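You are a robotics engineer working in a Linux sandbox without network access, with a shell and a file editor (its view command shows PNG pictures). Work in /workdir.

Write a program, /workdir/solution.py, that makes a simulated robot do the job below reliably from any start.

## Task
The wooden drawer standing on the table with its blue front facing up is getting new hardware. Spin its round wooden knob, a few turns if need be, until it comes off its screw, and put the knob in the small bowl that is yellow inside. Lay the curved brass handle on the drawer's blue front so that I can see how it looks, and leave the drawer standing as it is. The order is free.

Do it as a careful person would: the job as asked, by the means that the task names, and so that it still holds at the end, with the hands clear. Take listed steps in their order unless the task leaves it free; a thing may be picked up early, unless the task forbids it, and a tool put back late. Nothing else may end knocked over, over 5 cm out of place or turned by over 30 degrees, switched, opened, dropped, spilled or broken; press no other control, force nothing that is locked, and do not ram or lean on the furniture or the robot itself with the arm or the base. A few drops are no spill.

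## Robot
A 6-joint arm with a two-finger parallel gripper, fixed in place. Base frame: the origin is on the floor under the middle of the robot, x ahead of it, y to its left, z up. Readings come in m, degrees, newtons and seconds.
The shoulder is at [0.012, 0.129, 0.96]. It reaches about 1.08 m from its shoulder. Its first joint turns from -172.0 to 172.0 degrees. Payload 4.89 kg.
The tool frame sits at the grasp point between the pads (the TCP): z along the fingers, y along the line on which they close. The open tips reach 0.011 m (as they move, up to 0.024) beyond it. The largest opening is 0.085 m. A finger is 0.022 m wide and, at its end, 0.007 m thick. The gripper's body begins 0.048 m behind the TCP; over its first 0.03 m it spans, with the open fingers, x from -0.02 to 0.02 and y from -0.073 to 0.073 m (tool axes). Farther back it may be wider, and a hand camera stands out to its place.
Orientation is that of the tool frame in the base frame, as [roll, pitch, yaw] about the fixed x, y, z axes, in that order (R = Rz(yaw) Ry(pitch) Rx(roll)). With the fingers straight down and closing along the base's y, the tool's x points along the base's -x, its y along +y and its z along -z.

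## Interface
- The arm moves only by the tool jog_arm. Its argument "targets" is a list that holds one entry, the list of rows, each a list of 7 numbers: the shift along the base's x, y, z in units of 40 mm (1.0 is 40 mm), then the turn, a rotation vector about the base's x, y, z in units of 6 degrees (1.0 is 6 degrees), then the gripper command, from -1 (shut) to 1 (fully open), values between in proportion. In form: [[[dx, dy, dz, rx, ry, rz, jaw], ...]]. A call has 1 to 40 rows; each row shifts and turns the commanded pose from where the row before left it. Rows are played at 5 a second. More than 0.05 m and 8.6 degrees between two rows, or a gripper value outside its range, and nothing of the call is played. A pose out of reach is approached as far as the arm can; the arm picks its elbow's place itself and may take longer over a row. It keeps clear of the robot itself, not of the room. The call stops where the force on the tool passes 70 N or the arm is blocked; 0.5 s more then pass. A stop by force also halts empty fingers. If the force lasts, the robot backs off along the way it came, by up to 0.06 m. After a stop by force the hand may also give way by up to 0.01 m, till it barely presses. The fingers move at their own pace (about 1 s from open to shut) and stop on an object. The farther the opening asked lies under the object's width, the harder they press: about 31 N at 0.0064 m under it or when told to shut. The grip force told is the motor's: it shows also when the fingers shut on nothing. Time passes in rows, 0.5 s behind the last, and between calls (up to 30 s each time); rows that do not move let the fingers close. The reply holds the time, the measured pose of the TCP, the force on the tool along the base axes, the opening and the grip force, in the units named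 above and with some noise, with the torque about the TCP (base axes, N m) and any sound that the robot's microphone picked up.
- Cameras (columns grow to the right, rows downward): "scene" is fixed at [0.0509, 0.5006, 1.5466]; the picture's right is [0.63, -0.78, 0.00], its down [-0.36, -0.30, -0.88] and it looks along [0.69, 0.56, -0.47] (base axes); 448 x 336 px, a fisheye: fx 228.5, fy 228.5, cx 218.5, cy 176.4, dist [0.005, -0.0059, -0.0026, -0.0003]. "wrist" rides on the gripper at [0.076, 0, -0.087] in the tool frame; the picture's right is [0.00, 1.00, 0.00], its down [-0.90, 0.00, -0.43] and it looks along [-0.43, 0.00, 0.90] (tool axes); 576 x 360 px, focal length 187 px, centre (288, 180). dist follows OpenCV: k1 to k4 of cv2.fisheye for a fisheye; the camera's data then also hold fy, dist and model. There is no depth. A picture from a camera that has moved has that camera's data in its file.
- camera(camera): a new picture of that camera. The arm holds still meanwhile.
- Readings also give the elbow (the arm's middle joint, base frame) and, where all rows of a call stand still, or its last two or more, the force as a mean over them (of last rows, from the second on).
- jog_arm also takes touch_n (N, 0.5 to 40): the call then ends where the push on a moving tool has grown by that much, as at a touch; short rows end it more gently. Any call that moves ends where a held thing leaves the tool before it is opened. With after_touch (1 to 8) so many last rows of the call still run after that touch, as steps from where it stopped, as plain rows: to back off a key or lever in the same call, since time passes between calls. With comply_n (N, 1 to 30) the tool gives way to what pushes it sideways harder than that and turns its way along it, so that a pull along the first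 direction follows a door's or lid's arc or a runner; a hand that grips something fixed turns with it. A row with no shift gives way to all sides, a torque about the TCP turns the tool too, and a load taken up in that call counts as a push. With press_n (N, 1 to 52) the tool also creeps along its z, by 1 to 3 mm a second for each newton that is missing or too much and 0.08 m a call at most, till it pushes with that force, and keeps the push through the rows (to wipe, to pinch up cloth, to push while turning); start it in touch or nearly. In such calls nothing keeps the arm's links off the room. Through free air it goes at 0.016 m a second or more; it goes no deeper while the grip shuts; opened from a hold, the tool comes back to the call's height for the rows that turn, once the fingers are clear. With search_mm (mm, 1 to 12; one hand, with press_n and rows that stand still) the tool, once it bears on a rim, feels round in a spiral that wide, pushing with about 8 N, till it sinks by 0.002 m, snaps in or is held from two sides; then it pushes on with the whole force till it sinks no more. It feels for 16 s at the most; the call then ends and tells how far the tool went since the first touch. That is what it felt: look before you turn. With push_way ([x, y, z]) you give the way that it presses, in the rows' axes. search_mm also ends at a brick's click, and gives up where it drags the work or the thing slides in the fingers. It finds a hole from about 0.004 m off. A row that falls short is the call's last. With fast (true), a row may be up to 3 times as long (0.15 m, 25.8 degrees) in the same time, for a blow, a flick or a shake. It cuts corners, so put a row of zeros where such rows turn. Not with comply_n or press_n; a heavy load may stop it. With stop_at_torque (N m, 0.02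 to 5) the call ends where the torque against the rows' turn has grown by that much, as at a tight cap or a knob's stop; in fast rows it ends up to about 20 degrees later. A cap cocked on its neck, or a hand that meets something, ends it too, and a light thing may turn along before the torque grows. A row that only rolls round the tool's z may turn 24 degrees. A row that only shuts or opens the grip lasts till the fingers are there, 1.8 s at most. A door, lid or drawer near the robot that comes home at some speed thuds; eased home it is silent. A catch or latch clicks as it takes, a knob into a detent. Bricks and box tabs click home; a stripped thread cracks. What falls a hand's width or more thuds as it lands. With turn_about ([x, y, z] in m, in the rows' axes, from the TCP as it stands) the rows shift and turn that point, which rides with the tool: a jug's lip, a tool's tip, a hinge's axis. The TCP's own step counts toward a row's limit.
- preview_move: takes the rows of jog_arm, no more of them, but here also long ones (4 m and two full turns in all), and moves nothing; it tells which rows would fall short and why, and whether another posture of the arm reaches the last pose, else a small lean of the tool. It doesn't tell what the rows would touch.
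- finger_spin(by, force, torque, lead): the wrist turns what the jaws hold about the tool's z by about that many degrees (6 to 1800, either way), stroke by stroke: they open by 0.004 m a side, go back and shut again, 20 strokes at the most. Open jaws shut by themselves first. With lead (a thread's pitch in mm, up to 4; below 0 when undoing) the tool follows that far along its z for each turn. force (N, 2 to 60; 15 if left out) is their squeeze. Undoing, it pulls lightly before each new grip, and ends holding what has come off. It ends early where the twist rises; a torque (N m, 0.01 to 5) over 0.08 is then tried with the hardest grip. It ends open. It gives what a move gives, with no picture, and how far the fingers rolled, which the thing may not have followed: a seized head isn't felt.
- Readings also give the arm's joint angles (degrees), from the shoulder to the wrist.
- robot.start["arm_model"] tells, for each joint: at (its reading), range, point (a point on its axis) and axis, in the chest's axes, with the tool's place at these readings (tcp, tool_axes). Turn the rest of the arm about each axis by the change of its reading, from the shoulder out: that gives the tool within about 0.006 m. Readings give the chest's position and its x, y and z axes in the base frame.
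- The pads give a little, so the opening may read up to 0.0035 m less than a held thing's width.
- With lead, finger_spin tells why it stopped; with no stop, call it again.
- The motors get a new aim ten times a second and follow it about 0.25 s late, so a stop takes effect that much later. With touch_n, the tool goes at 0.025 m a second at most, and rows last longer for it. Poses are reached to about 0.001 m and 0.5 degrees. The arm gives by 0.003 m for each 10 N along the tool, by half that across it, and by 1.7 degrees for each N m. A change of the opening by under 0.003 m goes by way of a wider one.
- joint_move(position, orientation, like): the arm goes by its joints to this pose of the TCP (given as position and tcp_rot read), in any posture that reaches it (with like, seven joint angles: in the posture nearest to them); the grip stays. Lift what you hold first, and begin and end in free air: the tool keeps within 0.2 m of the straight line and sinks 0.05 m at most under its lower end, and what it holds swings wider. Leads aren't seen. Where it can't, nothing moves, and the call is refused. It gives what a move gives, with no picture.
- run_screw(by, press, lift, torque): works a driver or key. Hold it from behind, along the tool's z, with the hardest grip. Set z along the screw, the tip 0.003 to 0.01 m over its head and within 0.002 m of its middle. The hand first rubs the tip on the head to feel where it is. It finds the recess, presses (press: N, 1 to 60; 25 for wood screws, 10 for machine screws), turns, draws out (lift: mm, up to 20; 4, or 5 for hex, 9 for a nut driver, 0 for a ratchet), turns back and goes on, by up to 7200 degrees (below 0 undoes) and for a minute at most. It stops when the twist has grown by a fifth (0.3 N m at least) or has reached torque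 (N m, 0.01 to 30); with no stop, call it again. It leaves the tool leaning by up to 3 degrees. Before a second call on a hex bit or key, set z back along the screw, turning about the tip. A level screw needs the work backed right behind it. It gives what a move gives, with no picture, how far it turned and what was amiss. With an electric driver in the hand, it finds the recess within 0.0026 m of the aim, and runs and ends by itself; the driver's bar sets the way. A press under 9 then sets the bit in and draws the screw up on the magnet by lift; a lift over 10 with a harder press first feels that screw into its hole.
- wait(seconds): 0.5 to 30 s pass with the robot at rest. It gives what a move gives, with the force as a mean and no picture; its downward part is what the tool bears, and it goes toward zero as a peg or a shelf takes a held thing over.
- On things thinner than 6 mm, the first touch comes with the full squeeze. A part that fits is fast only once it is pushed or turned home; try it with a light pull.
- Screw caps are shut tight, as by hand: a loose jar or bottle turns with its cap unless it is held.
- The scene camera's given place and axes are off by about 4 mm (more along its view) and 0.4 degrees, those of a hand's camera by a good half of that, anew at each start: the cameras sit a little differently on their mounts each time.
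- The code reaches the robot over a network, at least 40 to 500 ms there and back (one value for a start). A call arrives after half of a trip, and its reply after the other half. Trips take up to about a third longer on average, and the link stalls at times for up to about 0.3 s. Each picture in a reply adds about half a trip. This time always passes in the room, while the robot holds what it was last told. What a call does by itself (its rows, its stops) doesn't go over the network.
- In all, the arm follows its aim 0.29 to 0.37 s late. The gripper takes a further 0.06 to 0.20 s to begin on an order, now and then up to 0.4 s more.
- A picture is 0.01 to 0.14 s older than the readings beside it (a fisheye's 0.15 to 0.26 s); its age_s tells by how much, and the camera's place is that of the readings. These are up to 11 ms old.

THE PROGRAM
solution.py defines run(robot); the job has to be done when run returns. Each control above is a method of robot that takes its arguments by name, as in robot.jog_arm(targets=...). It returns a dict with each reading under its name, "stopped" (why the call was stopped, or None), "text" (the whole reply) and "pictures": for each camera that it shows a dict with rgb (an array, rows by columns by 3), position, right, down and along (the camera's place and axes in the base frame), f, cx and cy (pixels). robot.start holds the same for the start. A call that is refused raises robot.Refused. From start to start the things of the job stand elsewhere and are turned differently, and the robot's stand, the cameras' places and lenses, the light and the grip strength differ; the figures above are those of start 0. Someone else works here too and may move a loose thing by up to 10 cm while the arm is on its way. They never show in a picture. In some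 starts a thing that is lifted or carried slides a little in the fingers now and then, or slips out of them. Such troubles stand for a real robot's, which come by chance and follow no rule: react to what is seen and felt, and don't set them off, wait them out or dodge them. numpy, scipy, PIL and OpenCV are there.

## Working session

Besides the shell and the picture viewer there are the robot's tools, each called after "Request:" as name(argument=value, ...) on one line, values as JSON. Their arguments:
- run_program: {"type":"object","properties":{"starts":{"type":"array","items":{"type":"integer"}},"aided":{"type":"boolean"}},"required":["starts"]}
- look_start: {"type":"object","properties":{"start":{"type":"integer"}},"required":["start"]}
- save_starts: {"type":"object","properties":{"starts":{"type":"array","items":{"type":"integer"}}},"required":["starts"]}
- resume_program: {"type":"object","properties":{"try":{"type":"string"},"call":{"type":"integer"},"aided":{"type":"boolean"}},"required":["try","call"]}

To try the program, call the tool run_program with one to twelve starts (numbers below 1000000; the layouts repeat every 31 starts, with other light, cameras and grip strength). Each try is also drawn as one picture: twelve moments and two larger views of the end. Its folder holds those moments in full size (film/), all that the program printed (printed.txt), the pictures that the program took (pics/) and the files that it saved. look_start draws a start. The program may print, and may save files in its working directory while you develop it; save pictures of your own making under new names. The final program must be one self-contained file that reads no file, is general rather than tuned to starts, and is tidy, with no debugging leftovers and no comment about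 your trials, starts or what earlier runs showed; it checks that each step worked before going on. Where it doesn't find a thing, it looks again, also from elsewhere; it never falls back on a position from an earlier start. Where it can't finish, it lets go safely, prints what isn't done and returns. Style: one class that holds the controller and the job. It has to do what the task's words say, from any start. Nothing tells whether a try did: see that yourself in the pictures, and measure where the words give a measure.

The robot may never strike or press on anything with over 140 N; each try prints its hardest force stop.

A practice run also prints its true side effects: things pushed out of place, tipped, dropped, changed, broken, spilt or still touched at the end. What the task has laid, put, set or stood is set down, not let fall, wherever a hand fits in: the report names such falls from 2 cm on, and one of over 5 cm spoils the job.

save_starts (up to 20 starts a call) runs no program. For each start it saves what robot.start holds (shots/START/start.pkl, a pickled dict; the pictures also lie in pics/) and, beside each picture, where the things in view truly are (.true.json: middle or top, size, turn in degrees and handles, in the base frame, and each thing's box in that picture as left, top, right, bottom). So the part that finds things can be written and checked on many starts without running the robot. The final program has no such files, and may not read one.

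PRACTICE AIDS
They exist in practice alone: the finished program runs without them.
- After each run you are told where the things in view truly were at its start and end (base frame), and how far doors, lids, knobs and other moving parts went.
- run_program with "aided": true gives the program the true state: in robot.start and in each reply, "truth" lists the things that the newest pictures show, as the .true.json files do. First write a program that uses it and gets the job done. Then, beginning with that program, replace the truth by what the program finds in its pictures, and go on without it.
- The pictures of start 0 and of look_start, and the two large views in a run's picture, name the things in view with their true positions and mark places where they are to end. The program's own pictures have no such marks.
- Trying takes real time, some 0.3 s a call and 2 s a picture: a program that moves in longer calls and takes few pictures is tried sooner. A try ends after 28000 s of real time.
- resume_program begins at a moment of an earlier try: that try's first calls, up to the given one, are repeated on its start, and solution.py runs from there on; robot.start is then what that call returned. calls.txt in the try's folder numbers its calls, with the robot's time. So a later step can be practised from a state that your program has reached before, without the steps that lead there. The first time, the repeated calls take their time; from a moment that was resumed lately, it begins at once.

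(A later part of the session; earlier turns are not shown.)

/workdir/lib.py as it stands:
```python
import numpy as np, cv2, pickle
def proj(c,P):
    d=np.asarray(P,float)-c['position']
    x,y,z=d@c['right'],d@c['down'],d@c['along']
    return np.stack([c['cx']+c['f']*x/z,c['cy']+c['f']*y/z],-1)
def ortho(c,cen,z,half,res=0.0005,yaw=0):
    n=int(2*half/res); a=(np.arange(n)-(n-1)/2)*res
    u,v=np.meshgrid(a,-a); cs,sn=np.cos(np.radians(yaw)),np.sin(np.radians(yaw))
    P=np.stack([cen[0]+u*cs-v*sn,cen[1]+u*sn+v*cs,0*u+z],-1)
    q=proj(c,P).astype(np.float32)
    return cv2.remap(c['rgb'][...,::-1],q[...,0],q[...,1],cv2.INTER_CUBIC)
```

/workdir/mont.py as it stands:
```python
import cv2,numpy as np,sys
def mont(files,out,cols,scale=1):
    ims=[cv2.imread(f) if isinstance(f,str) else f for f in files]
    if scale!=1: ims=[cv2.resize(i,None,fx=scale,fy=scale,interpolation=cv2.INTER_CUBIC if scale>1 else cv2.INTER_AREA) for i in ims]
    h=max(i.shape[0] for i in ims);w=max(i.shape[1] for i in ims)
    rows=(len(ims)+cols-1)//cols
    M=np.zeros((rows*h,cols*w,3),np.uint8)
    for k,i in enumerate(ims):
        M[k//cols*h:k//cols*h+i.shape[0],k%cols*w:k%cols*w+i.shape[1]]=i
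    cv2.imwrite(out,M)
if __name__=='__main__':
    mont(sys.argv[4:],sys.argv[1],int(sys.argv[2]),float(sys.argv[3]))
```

View /workdir/runs/005_start2/film.png

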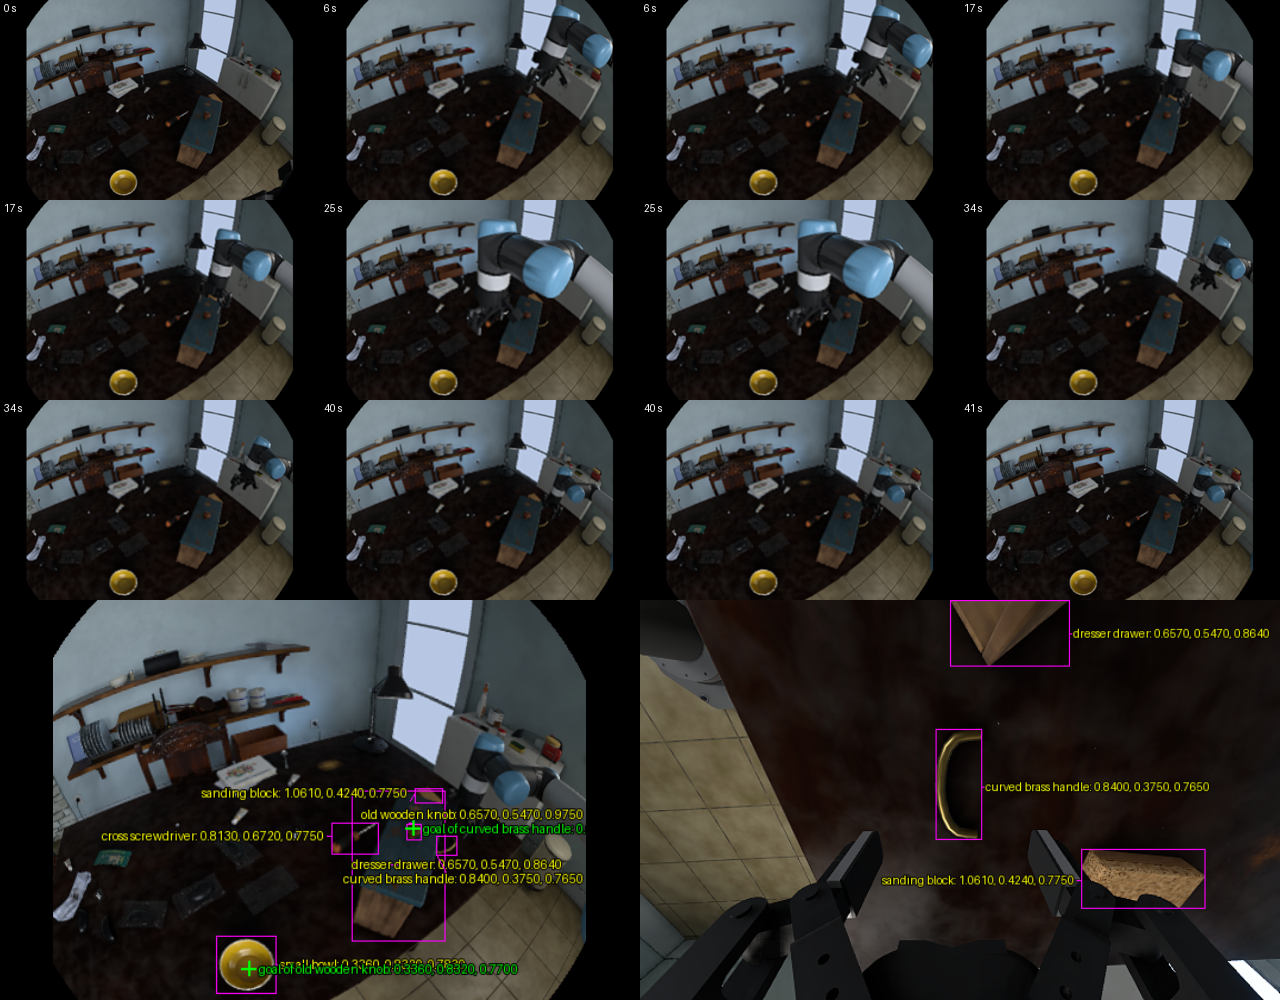

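View /workdir/v/survey.png

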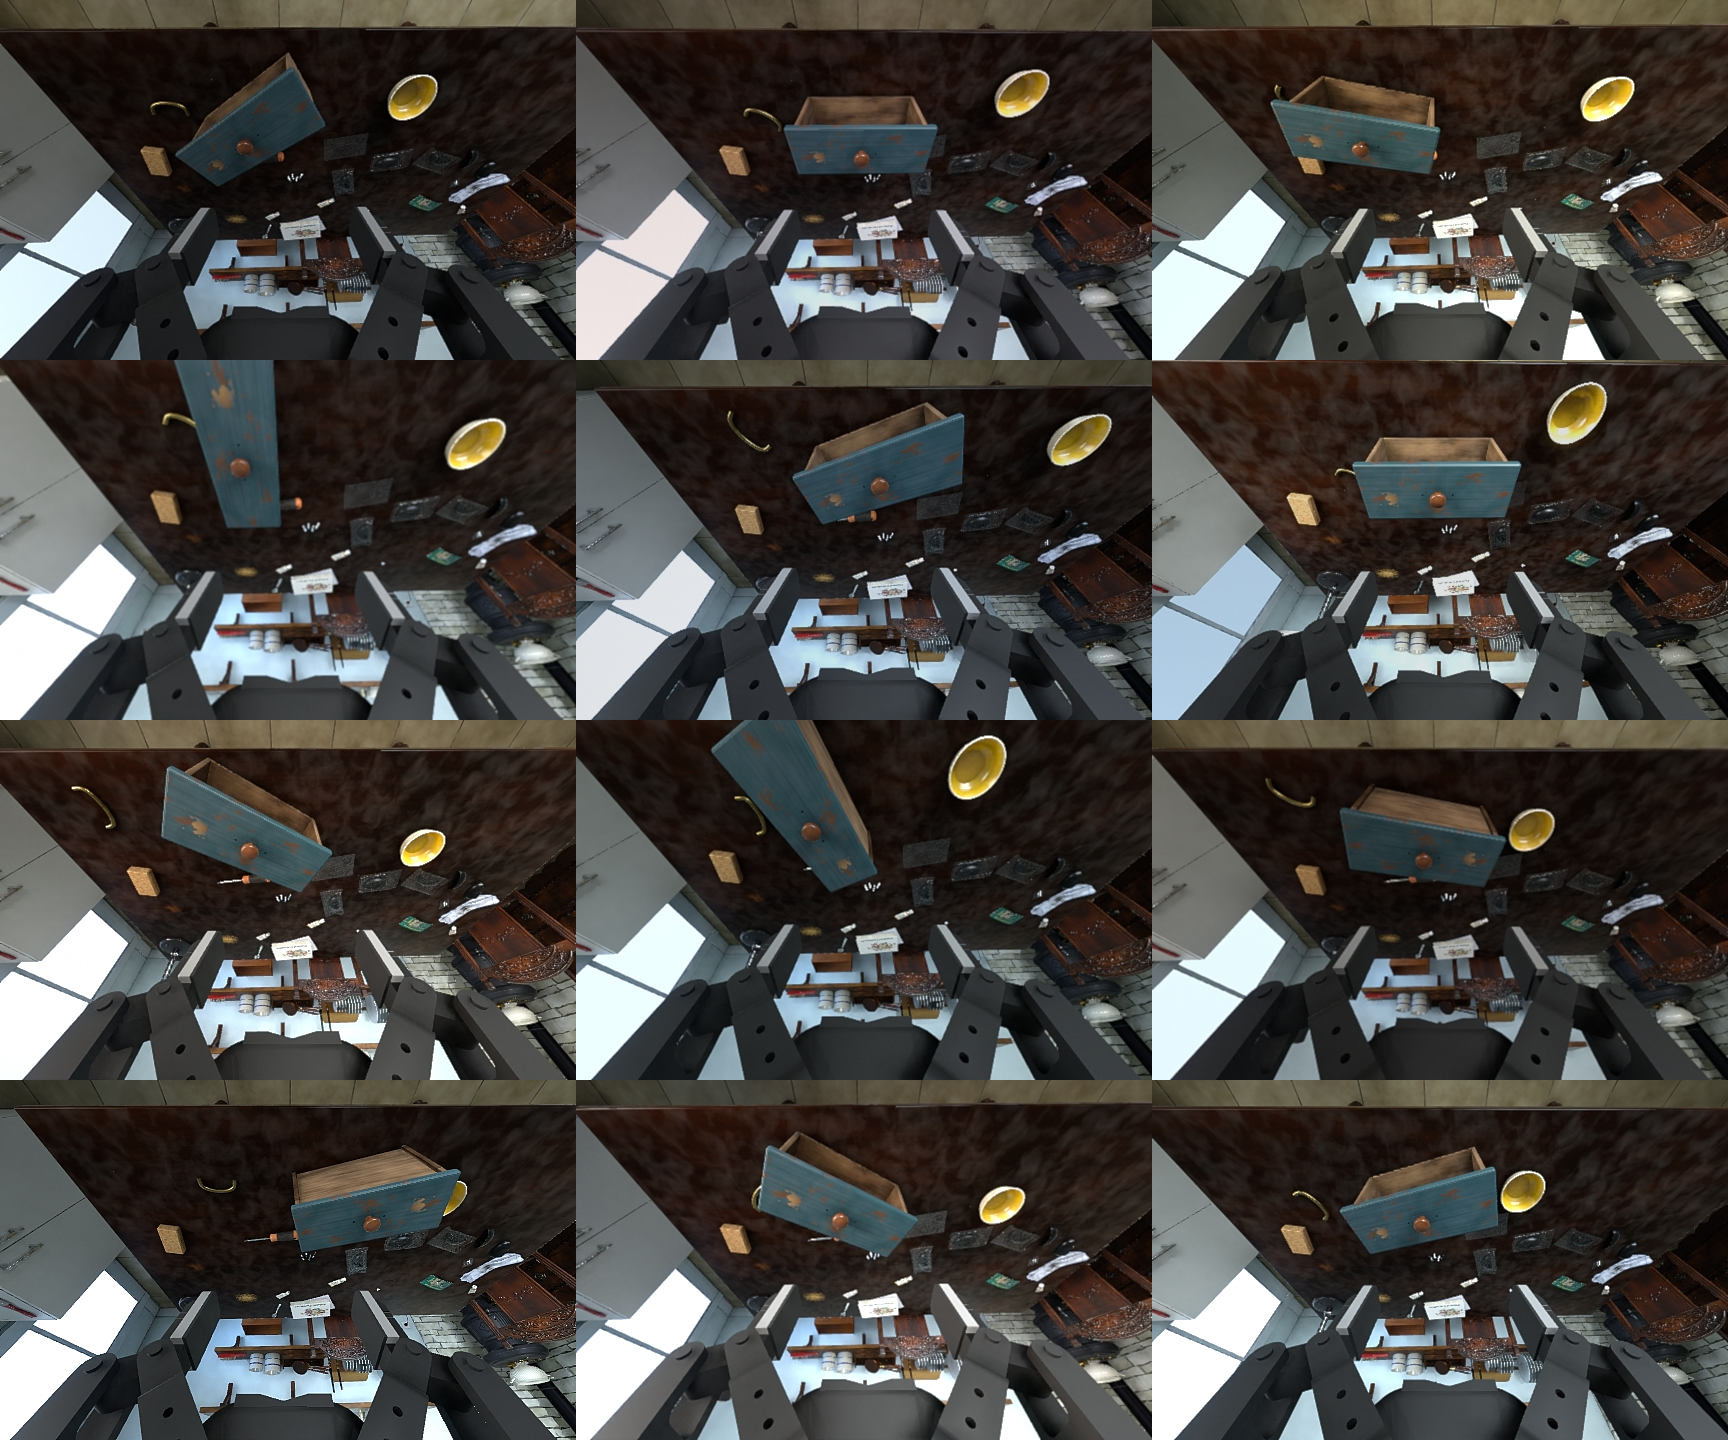

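View /workdir/v/k2.png

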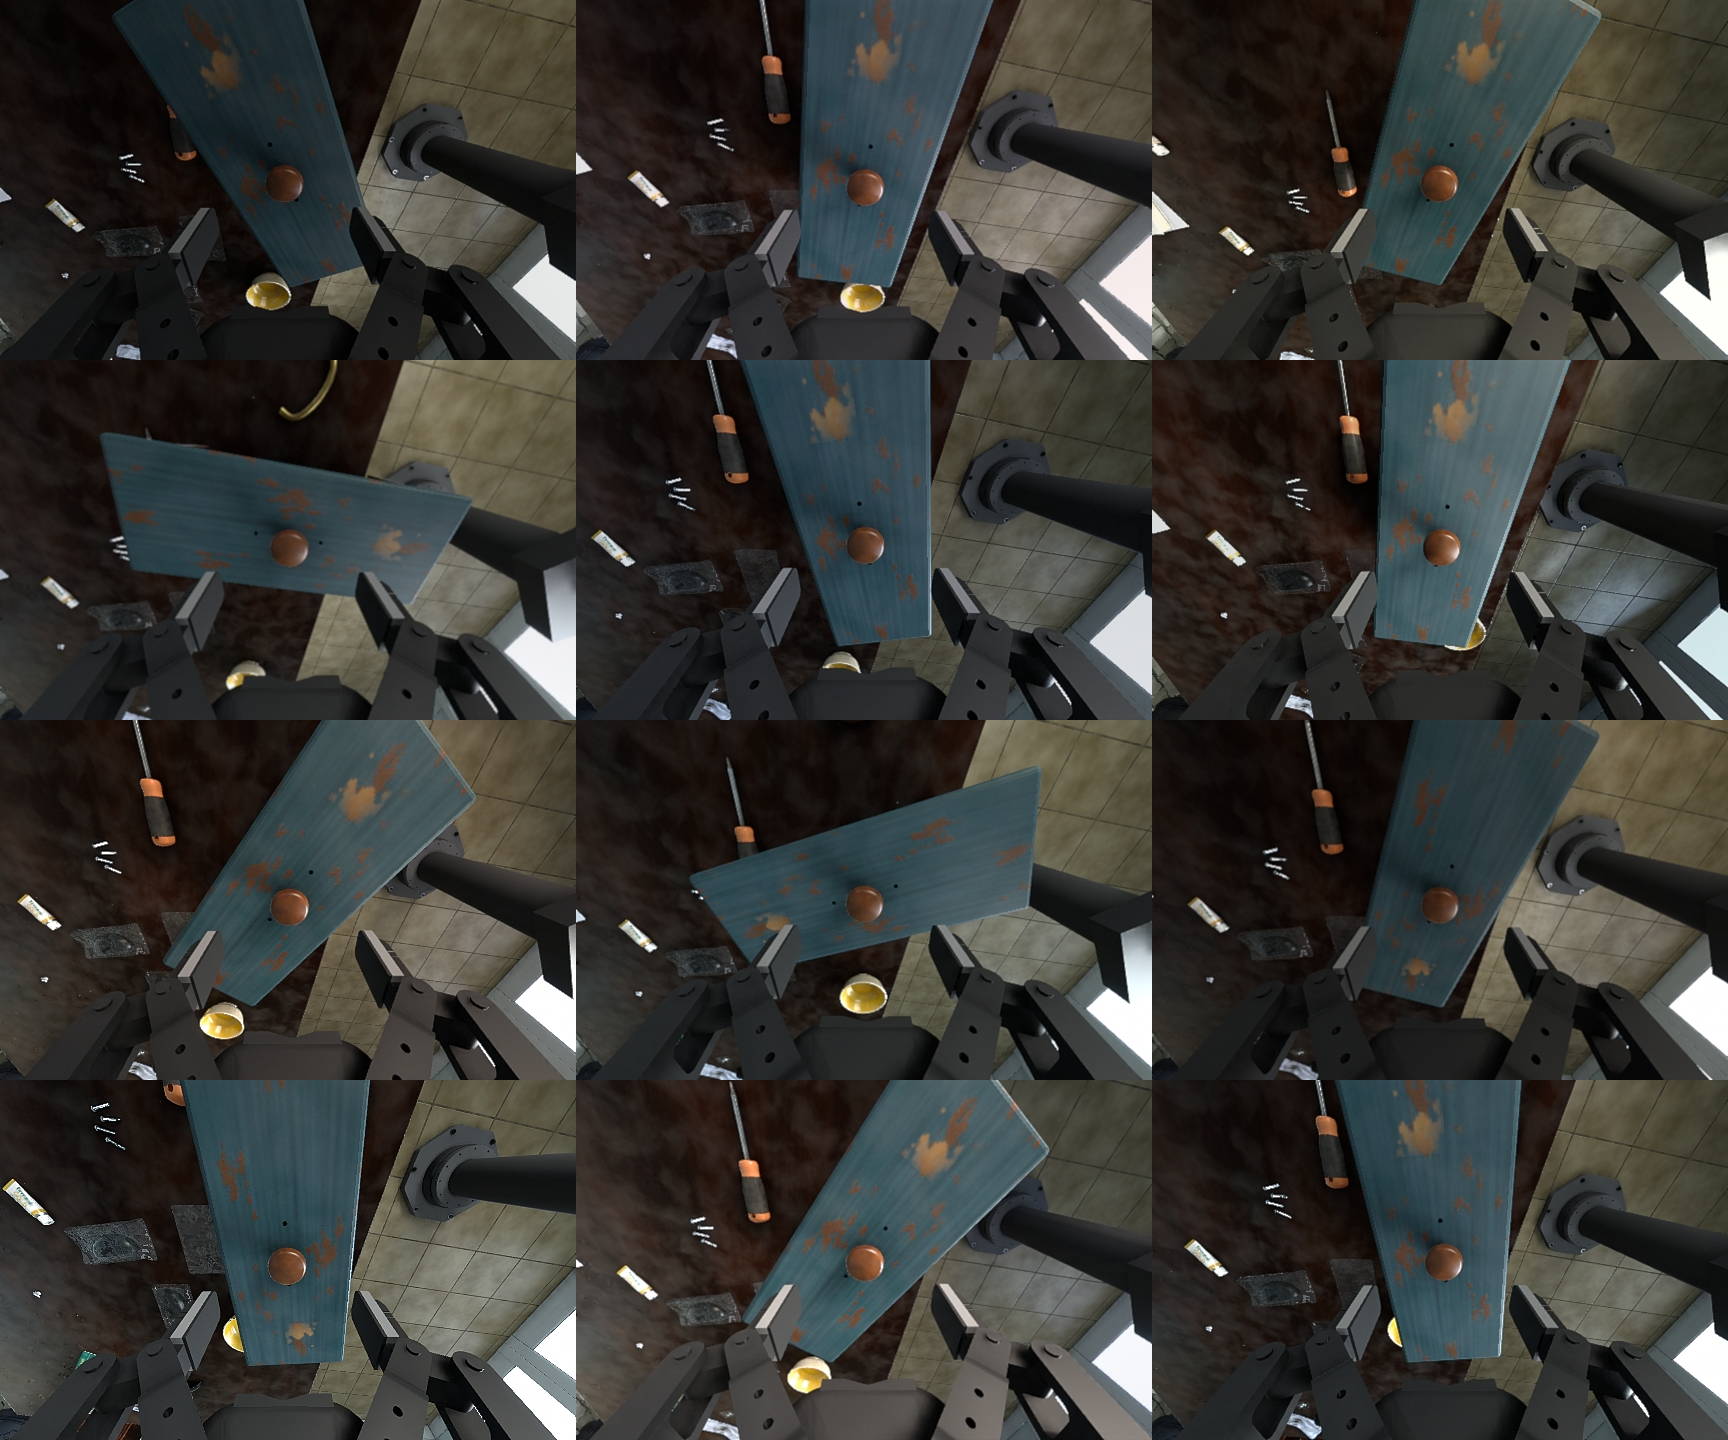

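View /workdir/v/hlow.png

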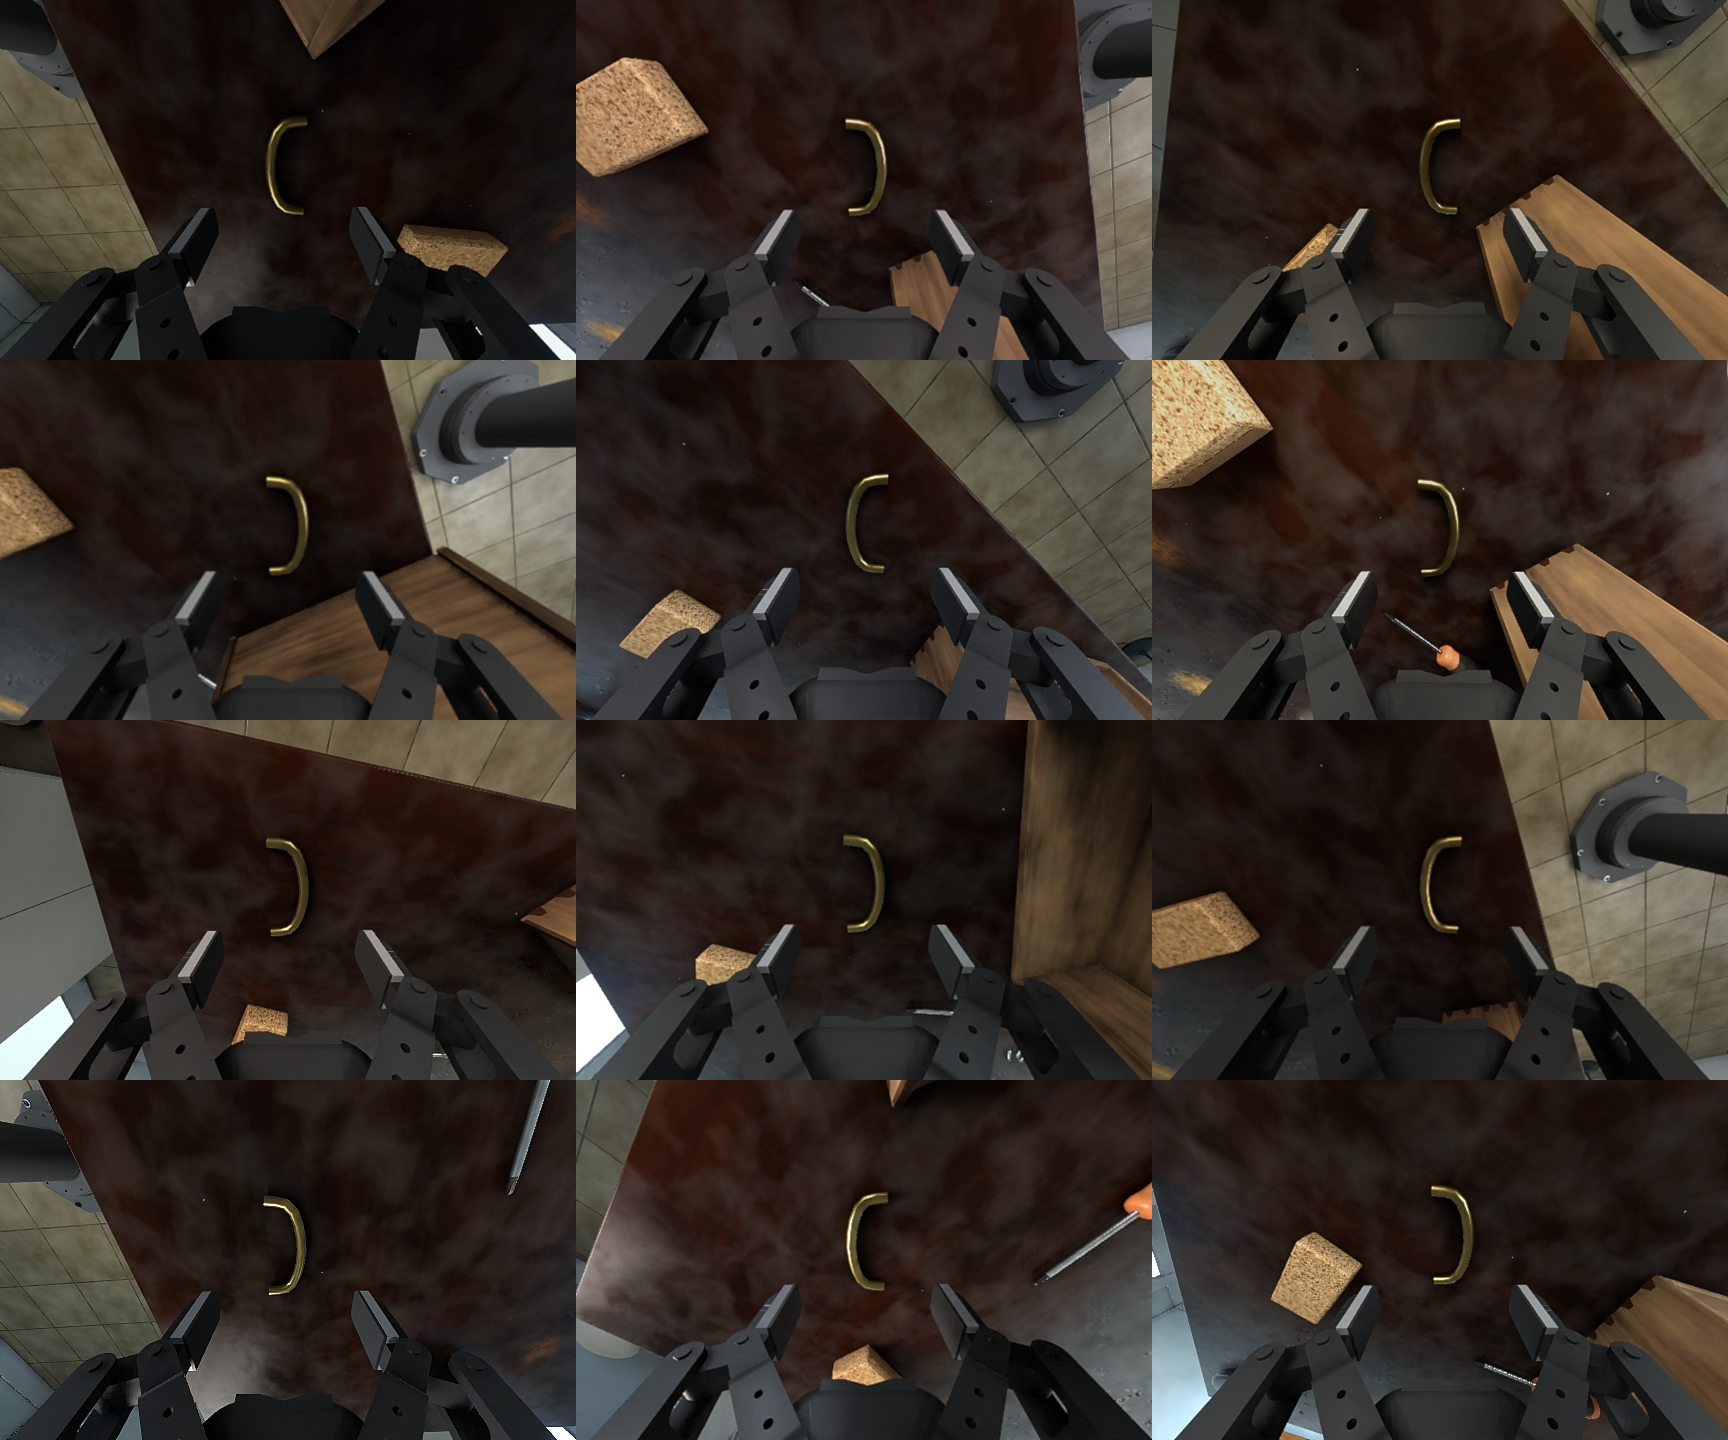

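Request:
run_program(starts=[46,47,48,50,51,53,55,56,57,58,60,61], aided=true)

```text
start 46: the program ran to its end; ended at 36 s after 17 calls; force stops 0; side effects: none; picture: runs/006_start46/film.png
truly, at the start (base frame, m): dresser drawer middle [0.526, 0.58, 0.864], turned -142.0 degrees; old wooden knob middle [0.526, 0.58, 0.975], turned -142.0 degrees; small bowl middle [0.284, 0.696, 0.783], turned -54.0 degrees; curved brass handle middle [0.743, 0.416, 0.765], turned -73.0 degrees
truly, at the end (base frame, m): dresser drawer middle [0.526, 0.58, 0.864], turned -142.0 degrees; small bowl middle [0.284, 0.696, 0.783], turned -54.0 degrees; curved brass handle middle [0.743, 0.416, 0.765], turned -73.0 degrees; cross screwdriver middle [0.778, 0.636, 0.775], turned -35.0 degrees; sanding block middle [1.025, 0.389, 0.775], turned 35.0 degrees

start 47: the program ran to its end; ended at 33 s after 17 calls; force stops 0; side effects: none; picture: runs/006_start47/film.png
truly, at the start (base frame, m): dresser drawer middle [0.633, 0.463, 0.864], turned 56.0 degrees; old wooden knob middle [0.633, 0.463, 0.975], turned 56.0 degrees; small bowl middle [0.3, 0.873, 0.783], turned -39.0 degrees; curved brass handle middle [0.792, 0.324, 0.765], turned -96.0 degrees
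truly, at the end (base frame, m): dresser drawer middle [0.633, 0.463, 0.864], turned 56.0 degrees; old wooden knob middle [0.633, 0.463, 0.975], turned 56.0 degrees; small bowl middle [0.3, 0.873, 0.783], turned -39.0 degrees; curved brass handle middle [0.792, 0.324, 0.765], turned -96.0 degrees; sanding block middle [1.061, 0.354, 0.775], turned 35.0 degrees; cross screwdriver middle [0.813, 0.601, 0.775], turned -35.0 degrees

start 48: the program ran to its end; ended at 38 s after 17 calls; force stops 0; side effects: none; picture: runs/006_start48/film.png
truly, at the start (base frame, m): dresser drawer middle [0.686, 0.553, 0.864], turned -92.0 degrees; old wooden knob middle [0.686, 0.553, 0.975], turned -92.0 degrees; small bowl middle [0.406, 0.957, 0.783], turned -78.0 degrees; curved brass handle middle [0.888, 0.42, 0.765], turned 105.0 degrees
truly, at the end (base frame, m): dresser drawer middle [0.686, 0.553, 0.864], turned -92.0 degrees; old wooden knob middle [0.686, 0.553, 0.975], turned -92.0 degrees; small bowl middle [0.406, 0.957, 0.783], turned -78.0 degrees; curved brass handle middle [0.888, 0.42, 0.765], turned 105.0 degrees; sanding block middle [1.131, 0.425, 0.775], turned 35.0 degrees; cross screwdriver middle [0.884, 0.672, 0.775], turned -35.0 degrees

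start 50: the program ran to its end; ended at 36 s after 17 calls; force stops 0; side effects: none; picture: runs/006_start50/film.png
truly, at the start (base frame, m): dresser drawer middle [0.586, 0.582, 0.864], turned -44.0 degrees; old wooden knob middle [0.586, 0.582, 0.975], turned -44.0 degrees; small bowl middle [0.218, 0.972, 0.783], turned -109.0 degrees; curved brass handle middle [0.878, 0.327, 0.765], turned -41.0 degrees
truly, at the end (base frame, m): dresser drawer middle [0.586, 0.582, 0.864], turned -44.0 degrees; old wooden knob middle [0.586, 0.582, 0.975], turned -44.0 degrees; small bowl middle [0.218, 0.972, 0.783], turned -109.0 degrees; curved brass handle middle [0.878, 0.327, 0.765], turned -41.0 degrees; sanding block middle [1.025, 0.46, 0.775], turned 35.0 degrees; cross screwdriver middle [0.778, 0.707, 0.775], turned -35.0 degrees

start 51: the program ran to its end; ended at 38 s after 17 calls; force stops 0; side effects: none; picture: runs/006_start51/film.png
truly, at the start (base frame, m): dresser drawer middle [0.672, 0.538, 0.864], turned -45.0 degrees; old wooden knob middle [0.672, 0.538, 0.975], turned -45.0 degrees; small bowl middle [0.384, 0.79, 0.783], turned -82.0 degrees; curved brass handle middle [0.876, 0.334, 0.765], turned 80.0 degrees
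truly, at the end (base frame, m): dresser drawer middle [0.672, 0.538, 0.864], turned -45.0 degrees; old wooden knob middle [0.672, 0.538, 0.975], turned -45.0 degrees; small bowl middle [0.384, 0.79, 0.783], turned -82.0 degrees; curved brass handle middle [0.876, 0.334, 0.765], turned 80.0 degrees; sanding block middle [1.131, 0.424, 0.775], turned 35.0 degrees; cross screwdriver middle [0.884, 0.672, 0.775], turned -35.0 degrees

start 53: the program ran to its end; ended at 35 s after 17 calls; force stops 0; side effects: none; picture: runs/006_start53/film.png
truly, at the start (base frame, m): dresser drawer middle [0.6, 0.549, 0.864], turned -98.0 degrees; old wooden knob middle [0.6, 0.549, 0.975], turned -98.0 degrees; small bowl middle [0.216, 0.919, 0.783], turned 119.0 degrees; curved brass handle middle [0.876, 0.236, 0.765], turned -3.0 degrees
truly, at the end (base frame, m): dresser drawer middle [0.6, 0.549, 0.864], turned -98.0 degrees; old wooden knob middle [0.6, 0.549, 0.975], turned -98.0 degrees; small bowl middle [0.216, 0.919, 0.783], turned 119.0 degrees; curved brass handle middle [0.876, 0.236, 0.765], turned -3.0 degrees; sanding block middle [1.061, 0.424, 0.775], turned 35.0 degrees

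start 55: the program ran to its end; ended at 40 s after 17 calls; force stops 0; side effects: none; picture: runs/006_start55/film.png
truly, at the start (base frame, m): dresser drawer middle [0.525, 0.635, 0.864], turned -56.0 degrees; old wooden knob middle [0.525, 0.635, 0.975], turned -56.0 degrees; small bowl middle [0.302, 0.989, 0.783], turned -122.0 degrees; curved brass handle middle [0.789, 0.443, 0.765], turned -3.0 degrees
truly, at the end (base frame, m): dresser drawer middle [0.525, 0.635, 0.864], turned -56.0 degrees; curved brass handle middle [0.789, 0.443, 0.765], turned -3.0 degrees; cross screwdriver middle [0.813, 0.672, 0.775], turned -35.0 degrees; sanding block middle [1.061, 0.424, 0.775], turned 35.0 degrees

start 56: the program ran to its end; ended at 32 s after 17 calls; force stops 0; side effects: none; picture: runs/006_start56/film.png
truly, at the start (base frame, m): dresser drawer middle [0.587, 0.658, 0.864], turned -45.0 degrees; old wooden knob middle [0.587, 0.658, 0.975], turned -45.0 degrees; small bowl middle [0.356, 0.795, 0.783], turned -44.0 degrees; curved brass handle middle [0.884, 0.37, 0.765], turned -36.0 degrees
truly, at the end (base frame, m): dresser drawer middle [0.587, 0.658, 0.864], turned -45.0 degrees; old wooden knob middle [0.587, 0.658, 0.975], turned -45.0 degrees; curved brass handle middle [0.884, 0.37, 0.765], turned -36.0 degrees; sanding block middle [1.025, 0.46, 0.775], turned 35.0 degrees

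start 57: the program ran to its end; ended at 34 s after 17 calls; force stops 0; side effects: none; picture: runs/006_start57/film.png
truly, at the start (base frame, m): dresser drawer middle [0.63, 0.524, 0.864], turned 43.0 degrees; old wooden knob middle [0.63, 0.524, 0.975], turned 43.0 degrees; small bowl middle [0.312, 0.757, 0.783], turned -161.0 degrees; curved brass handle middle [0.936, 0.275, 0.765], turned 124.0 degrees
truly, at the end (base frame, m): dresser drawer middle [0.63, 0.524, 0.864], turned 43.0 degrees; small bowl middle [0.312, 0.757, 0.783], turned -161.0 degrees; curved brass handle middle [0.936, 0.275, 0.765], turned 124.0 degrees; sanding block middle [1.061, 0.424, 0.775], turned 35.0 degrees

start 58: the program ran to its end; ended at 34 s after 17 calls; force stops 0; side effects: none; picture: runs/006_start58/film.png
truly, at the start (base frame, m): dresser drawer middle [0.622, 0.622, 0.864], turned -45.0 degrees; old wooden knob middle [0.622, 0.622, 0.975], turned -45.0 degrees; small bowl middle [0.41, 0.833, 0.783], turned -56.0 degrees; curved brass handle middle [0.837, 0.456, 0.765], turned -76.0 degrees
truly, at the end (base frame, m): dresser drawer middle [0.622, 0.622, 0.864], turned -45.0 degrees; curved brass handle middle [0.837, 0.456, 0.765], turned -76.0 degrees; cross screwdriver middle [0.813, 0.672, 0.775], turned -35.0 degrees; sanding block middle [1.061, 0.424, 0.775], turned 35.0 degrees

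start 60: the program ran to its end; ended at 33 s after 17 calls; force stops 0; side effects: none; picture: runs/006_start60/film.png
truly, at the start (base frame, m): dresser drawer middle [0.655, 0.443, 0.864], turned 44.0 degrees; old wooden knob middle [0.655, 0.443, 0.975], turned 44.0 degrees; small bowl middle [0.204, 0.841, 0.783], turned 78.0 degrees; curved brass handle middle [0.897, 0.278, 0.765], turned -117.0 degrees
truly, at the end (base frame, m): dresser drawer middle [0.655, 0.443, 0.864], turned 44.0 degrees; old wooden knob middle [0.655, 0.443, 0.975], turned 44.0 degrees; small bowl middle [0.204, 0.841, 0.783], turned 78.0 degrees; curved brass handle middle [0.897, 0.278, 0.765], turned -117.0 degrees; sanding block middle [1.061, 0.354, 0.775], turned 35.0 degrees; cross screwdriver middle [0.813, 0.601, 0.775], turned -35.0 degrees

start 61: the program ran to its end; ended at 36 s after 17 calls; force stops 0; side effects: none; picture: runs/006_start61/film.png
truly, at the start (base frame, m): dresser drawer middle [0.587, 0.587, 0.864], turned -45.0 degrees; old wooden knob middle [0.587, 0.587, 0.975], turned -45.0 degrees; small bowl middle [0.365, 0.82, 0.783], turned 139.0 degrees; curved brass handle middle [0.793, 0.451, 0.765], turned -2.0 degrees
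truly, at the end (base frame, m): dresser drawer middle [0.587, 0.587, 0.864], turned -45.0 degrees; old wooden knob middle [0.587, 0.587, 0.975], turned -45.0 degrees; small bowl middle [0.365, 0.82, 0.783], turned 139.0 degrees; curved brass handle middle [0.793, 0.451, 0.765], turned -2.0 degrees; cross screwdriver middle [0.778, 0.637, 0.775], turned -35.0 degrees; sanding block middle [1.025, 0.389, 0.775], turned 35.0 degrees
```

```bash
cd /workdir; cat >> lib.py <<'E'
import glob
def data(pats=('runs/005_*','runs/006_*')):
    for pat in pats:
        for d in sorted(glob.glob(pat)):
            try: L=pickle.load(open(d+'/log.pkl','rb'))
            except FileNotFoundError: continue
            for n,c,t,l in L: yield d[5:],n,c,t,l
def loc(t,pts,z):
    a=np.radians(t['yaw']);R=np.array([[np.cos(a),-np.sin(a)],[np.sin(a),np.cos(a)]])
    p=np.asarray(pts)@R.T+t['centre'][:2]
    return np.c_[p,np.full(len(p),z)]
E
cat > col.py <<'E'
from lib import *
rng=np.random.default_rng(0)
S={}
def samp(c,P):
    q=np.round(proj(c,P)).astype(int); ok=(q[:,0]>=0)&(q[:,0]<576)&(q[:,1]>=0)&(q[:,1]<205)
    return c['rgb'][q[ok,1],q[ok,0]].astype(float)
for d,n,c,t,l in data():
    if n in('survey','dhigh','k1','k2'):
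        S.setdefault(('front',n),[]).append(np.median(samp(c,loc(t['drawer'],rng.uniform(-1,1,(300,2))*[.15,.055],.96)),0))
        S.setdefault(('knob',n),[]).append(np.median(samp(c,loc(t['drawer'],rng.uniform(-1,1,(300,2))*.008,.983)),0))
    if n in('bmid','bhigh'):
        S.setdefault(('bowl',n),[]).append(np.median(samp(c,loc(t['bowl'],rng.uniform(-1,1,(300,2))*.035,.806)),0))
    if n in('hhigh','hlow'):
        s=samp(c,loc(t['handle'],rng.uniform(-1,1,(3000,2))*[.06,.03],.765))
        S.setdefault(('table',n),[]).append(np.median(s,0))
        S.setdefault(('handle',n),[]).append(np.median(s[s[:,1]-s[:,2]>np.percentile(s[:,1]-s[:,2],88)],0))
for k,v in S.items():
    v=np.array(v); r,g,b=v.T; s=v.sum(1)+15
    f=lambda x:'%6.2f..%5.2f'%(x.min(),x.max())
    print('%-20s'%str(k),np.median(v,0),'sum',f(s-15),'(r-g)/s',f((r-g)/s),'(g-b)/s',f((g-b)/s),'(r-b)/s',f((r-b)/s))
E
python3 col.py
```

```text
('front', 'survey')  [53.   73.   79.25] sum 138.00..250.50 (r-g)/s  -0.11..-0.06 (g-b)/s  -0.05.. 0.02 (r-b)/s  -0.15..-0.05
('knob', 'survey')   [102.   63.5  40.5] sum 133.00..258.00 (r-g)/s   0.15.. 0.24 (g-b)/s   0.09.. 0.15 (r-b)/s   0.25.. 0.38
('front', 'dhigh')   [55.  77.  83.5] sum 123.00..283.00 (r-g)/s  -0.11..-0.06 (g-b)/s  -0.05.. 0.02 (r-b)/s  -0.15..-0.04
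('knob', 'dhigh')    [103.   63.5  39.5] sum 116.00..282.00 (r-g)/s   0.15.. 0.24 (g-b)/s   0.08.. 0.14 (r-b)/s   0.24.. 0.38
('front', 'k1')      [60.5  83.25 84.  ] sum 151.00..287.50 (r-g)/s  -0.10..-0.04 (g-b)/s  -0.05.. 0.02 (r-b)/s  -0.14..-0.04
('knob', 'k1')       [100.25  60.5   36.  ] sum  99.50..241.00 (r-g)/s   0.15.. 0.23 (g-b)/s   0.08.. 0.14 (r-b)/s   0.24.. 0.37
('front', 'k2')      [56. 74. 80.] sum 114.00..284.50 (r-g)/s  -0.12..-0.04 (g-b)/s  -0.04.. 0.02 (r-b)/s  -0.16..-0.02
('knob', 'k2')       [92.5  54.75 33.  ] sum 130.00..259.00 (r-g)/s   0.16.. 0.24 (g-b)/s   0.09.. 0.13 (r-b)/s   0.25.. 0.36
('bowl', 'bmid')     [156.25 117.5   37.5 ] sum 229.00..426.00 (r-g)/s   0.07.. 0.14 (g-b)/s   0.21.. 0.32 (r-b)/s   0.28.. 0.46
('bowl', 'bhigh')    [159.  121.5  38.5] sum 216.50..390.00 (r-g)/s   0.07.. 0.14 (g-b)/s   0.18.. 0.32 (r-b)/s   0.25.. 0.46
('table', 'hhigh')   [28.25 17.5  12.  ] sum  24.00..92.00 (r-g)/s   0.09.. 0.22 (g-b)/s   0.05.. 0.11 (r-b)/s   0.15.. 0.32
('handle', 'hhigh')  [88.5 74.5 39.5] sum 143.00..294.00 (r-g)/s   0.04.. 0.10 (g-b)/s   0.13.. 0.19 (r-b)/s   0.18.. 0.27
('table', 'hlow')    [27.  18.  12.5] sum  33.00..88.00 (r-g)/s   0.08.. 0.24 (g-b)/s   0.04.. 0.11 (r-b)/s   0.14.. 0.35
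('handle', 'hlow')   [77.  67.5 34. ] sum 136.00..267.00 (r-g)/s   0.04.. 0.11 (g-b)/s   0.15.. 0.20 (r-b)/s   0.20.. 0.29
```

```bash
cd /workdir; cat > per.py <<'E'
import cv2, numpy as np
from collections import namedtuple
from scipy.spatial.transform import Rotation
TABLE_Z=0.76; FRONT_Z=0.96
FRONT_HALF=np.array([0.16,0.065]); KNOB_RADIUS=0.0165; BOWL_RADIUS=0.055; BAR_RADIUS=0.0048
_half=np.array([[0,0.0168],[0.012,0.0162],[0.024,0.0138],[0.036,0.0093],[0.044,0.004],[0.0485,-0.004],[0.0503,-0.0165]])
ARCH=np.vstack([_half[:0:-1]*[-1,1],_half])
Fit=namedtuple('Fit','point yaw score seen')
def ramp(x,a,b): return np.clip((x-a)/(b-a),0,1)
def arch(u,v):
    best=np.full(u.shape,np.inf)
    for a,b in zip(ARCH,ARCH[1:]):
        d=b-a; t=np.clip(((u-a[0])*d[0]+(v-a[1])*d[1])/(d@d),0,1)
        best=np.minimum(best,np.hypot(u-a[0]-t*d[0],v-a[1]-t*d[1]))
    return best-BAR_RADIUS
SH={
 'front':dict(sdf=lambda u,v:np.maximum(abs(u)-0.16,abs(v)-0.065),radius=0.175,band=0.03,cell=0.008,period=180),
 'knob':dict(sdf=lambda u,v:np.hypot(u,v)-KNOB_RADIUS,radius=0.0165,band=0.008,cell=0.002,period=0),
 'bowl':dict(sdf=lambda u,v:np.hypot(u,v)-BOWL_RADIUS,radius=0.055,band=0.03,cell=0.005,period=0),
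 'handle':dict(sdf=arch,radius=0.06,band=0.010,cell=0.003,period=360),
}
def feature(rgb,kind):
    r,g,b=np.moveaxis(cv2.GaussianBlur(rgb.astype(np.float32),(0,0),0.7),2,0)
    s=r+g+b+25
    if kind=='front': return ramp((g-r)/s,-0.01,0.05)
    if kind=='knob': return ramp((r-g)/s,-0.04,0.15)
    if kind=='bowl': return ramp((g-b)/s,0.11,0.19)
    if kind=='handle': return ramp((g-b-0.7*abs(r-g))/(s+60),0.0,0.09)
def project(c,P):
    d=np.asarray(P,float)-c['position']; z=np.maximum(d@c['along'],1e-3)
    return np.stack([c['cx']+c['f']*(d@c['right'])/z,c['cy']+c['f']*(d@c['down'])/z],-1)
def tip(w): return 0.011+np.sqrt(0.0571**2-(0.0371-(0.085-w)/2)**2)-0.0434
def free(c,l):
    R=Rotation.from_euler('xyz',l['tcp_rot'],degrees=True); p=np.array(l['position']); w=l['grip_width']
    m=np.zeros(c['rgb'].shape[:2],np.uint8); t=tip(w); h=w/2
    parts=[[(x,y,-0.052) for x in(-0.018,0.04) for y in(-0.04,0.04)]]
    for s in(-1,1):
        parts.append([(x,s*y,z) for x in(-0.011,0.011) for y in(h,h+0.008) for z in(t,t-0.04)])
        parts.append([(x,s*y,z) for x in(-0.018,0.018) for y,z in((h,t-0.04),(h+0.025,t-0.038),(0.008,-0.06),(0.075,-0.06))])
    for q in parts:
        cv2.fillConvexPoly(m,cv2.convexHull(project(c,p+R.apply(q)).clip(-5000,5000).astype(np.int32)),1)
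    return 1-cv2.dilate(m,np.ones((13,13),np.uint8))
def match(c,vis,kind,centre,span,yaws=None):
    sh=SH[kind]; f=feature(c['rgb'],kind); vis=vis.astype(np.float32)
    cell,band=sh['cell'],sh['band']; centre=np.array(centre,float)
    step=10.0
    if yaws is None: yaws=np.arange(0,sh['period'] or 1,step)
    for level in range(3):
        k=int(np.ceil((sh['radius']+band)/cell)); n=int(np.ceil(span/cell))
        x,y=np.meshgrid(*[np.arange(-k-n,k+n+1)*cell]*2)
        q=project(c,centre+np.dstack([x,y,0*x])).astype(np.float32)
        w=cv2.remap(vis,q,None,cv2.INTER_LINEAR); F=cv2.remap(f,q,None,cv2.INTER_LINEAR)
        x,y=x[n:-n,n:-n],y[n:-n,n:-n]
        best=None
        for yaw in yaws:
            cs,sn=np.cos(np.radians(yaw)),np.sin(np.radians(yaw))
            d=sh['sdf'](x*cs+y*sn,y*cs-x*sn)
            T=(ramp(d,cell/2,-cell/2)*(d>-band*1.5)).astype(np.float32); S=((d<band)&(d>-band*1.5)).astype(np.float32)
            co=lambda a,b:cv2.matchTemplate(a,b,cv2.TM_CCORR)
            N=np.maximum(co(w,S),1); inside=co(w,T); mt=inside/N; mf=co(w*F,S)/N
            cov=co(w*F,T)/N-mt*mf; vf=np.maximum(co(w*F*F,S)/N-mf**2,0); vt=np.maximum(mt*(1-mt),1e-3)
            seen=np.minimum(inside/T.sum(),N/S.sum())
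            sc=cov/np.sqrt((vf+0.01)*vt)*ramp(seen,0.3,0.55)
            i,j=np.unravel_index(sc.argmax(),sc.shape)
            if best is None or sc[i,j]>best.score: best=Fit(centre+[(j-n)*cell,(i-n)*cell,0],yaw,float(sc[i,j]),float(seen[i,j]))
        centre=best.point; span=1.5*cell; cell/=2.5; step/=3.5; band*=0.75
        yaws=best.yaw+step*np.arange(-3,4) if sh['period'] else [0]
    return best
E
cat > tper.py <<'E'
from lib import data
from per import *
import time,sys
from mont import mont
ims=[]
for k,(d,n,c,t,l) in enumerate(data(['runs/004_*'])):
    if k in(0,1,2,3,10,22):
        im=c['rgb'][...,::-1].copy(); m=free(c,l); cs,_=cv2.findContours(m,cv2.RETR_LIST,cv2.CHAIN_APPROX_NONE); cv2.drawContours(im,cs,-1,(0,0,255),1); ims.append(im)
mont(ims,'v/a.png',3)
Z={'front':0.96,'knob':0.982,'bowl':0.805,'handle':0.765}
for kind,views in (('front',['survey','dhigh','k1','k2']),('knob',['k1','k2']),('bowl',['survey','bmid','bhigh','hlow']),('handle',['survey','hhigh','hlow','bhigh'])):
  for v in views:
    R=[];t0=time.time()
    for d,n,c,t,l in data():
        if n!=v: continue
        tt=t[{'front':'drawer','knob':'drawer'}.get(kind,kind)]
        if kind=='knob': cen=[*tt['centre'][:2],Z[kind]]; span=0.03
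        else: cen=[0.6,0.6,Z[kind]]; span=0.5
        f=match(c,free(c,l),kind,cen,span)
        per=SH[kind]['period'] or 1e-9
        e=(f.point[:2]-tt['centre'][:2])*1000
        R.append([np.hypot(*e),(f.yaw-tt['yaw']+per/2)%per-per/2,f.score,f.seen])
    R=np.array(R); ok=R[:,0]<15
    print(kind,v,'%.2fs'%((time.time()-t0)/len(R)),'ok',ok.sum(),'/',len(R),end=' ')
    if ok.any(): print('err med %.1f max %.1f yaw %.1f score min %.2f med %.2f seen min %.2f'%(np.median(R[ok,0]),R[ok,0].max(),abs(R[ok,1]).max(),R[ok,2].min(),np.median(R[ok,2]),R[ok,3].min()),end=' ')
    print('bad scores',np.sort(R[~ok,2])[::-1][:6].round(2))
E
python3 tper.py
```

```text
front survey 0.14s ok 24 / 24 err med 5.8 max 10.6 yaw 1.3 score min 0.79 med 0.86 seen min 0.83 bad scores []
front dhigh 0.14s ok 24 / 24 err med 3.6 max 6.8 yaw 1.0 score min 0.84 med 0.89 seen min 0.78 bad scores []
front k1 0.14s ok 10 / 24 err med 2.7 max 5.3 yaw 1.1 score min 0.80 med 0.86 seen min 0.61 bad scores [0.79 0.74 0.74 0.72 0.72 0.71]
front k2 0.15s ok 10 / 24 err med 3.5 max 4.2 yaw 1.0 score min 0.81 med 0.85 seen min 0.58 bad scores [0.8  0.75 0.72 0.72 0.72 0.71]
knob k1 0.01s ok 24 / 24 err med 2.9 max 5.3 yaw 0.0 score min 0.73 med 0.81 seen min 1.00 bad scores []
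knob k2 0.01s ok 24 / 24 err med 2.6 max 5.4 yaw 0.0 score min 0.77 med 0.82 seen min 1.00 bad scores []
bowl survey 0.02s ok 24 / 24 err med 4.4 max 12.3 yaw 0.0 score min 0.44 med 0.84 seen min 0.93 bad scores []
bowl bmid 0.02s ok 24 / 24 err med 4.3 max 10.0 yaw 0.0 score min 0.75 med 0.87 seen min 0.99 bad scores []
bowl bhigh 0.02s ok 24 / 24 err med 4.0 max 7.2 yaw 0.0 score min 0.68 med 0.89 seen min 0.90 bad scores []
bowl hlow 0.02s ok 0 / 24 bad scores [0.34 0.23 0.22 0.21 0.21 0.21]
handle survey 0.38s ok 19 / 24 err med 4.1 max 12.2 yaw 10.8 score min 0.34 med 0.64 seen min 1.00 bad scores [0.41 0.41 0.4  0.4  0.39]
handle hhigh 0.38s ok 24 / 24 err med 3.5 max 7.1 yaw 1.1 score min 0.69 med 0.80 seen min 1.00 bad scores []
handle hlow 0.36s ok 24 / 24 err med 2.8 max 5.5 yaw 2.0 score min 0.77 med 0.86 seen min 1.00 bad scores []
handle bhigh 0.38s ok 0 / 24 bad scores [0.44 0.43 0.43 0.43 0.43 0.43]
```

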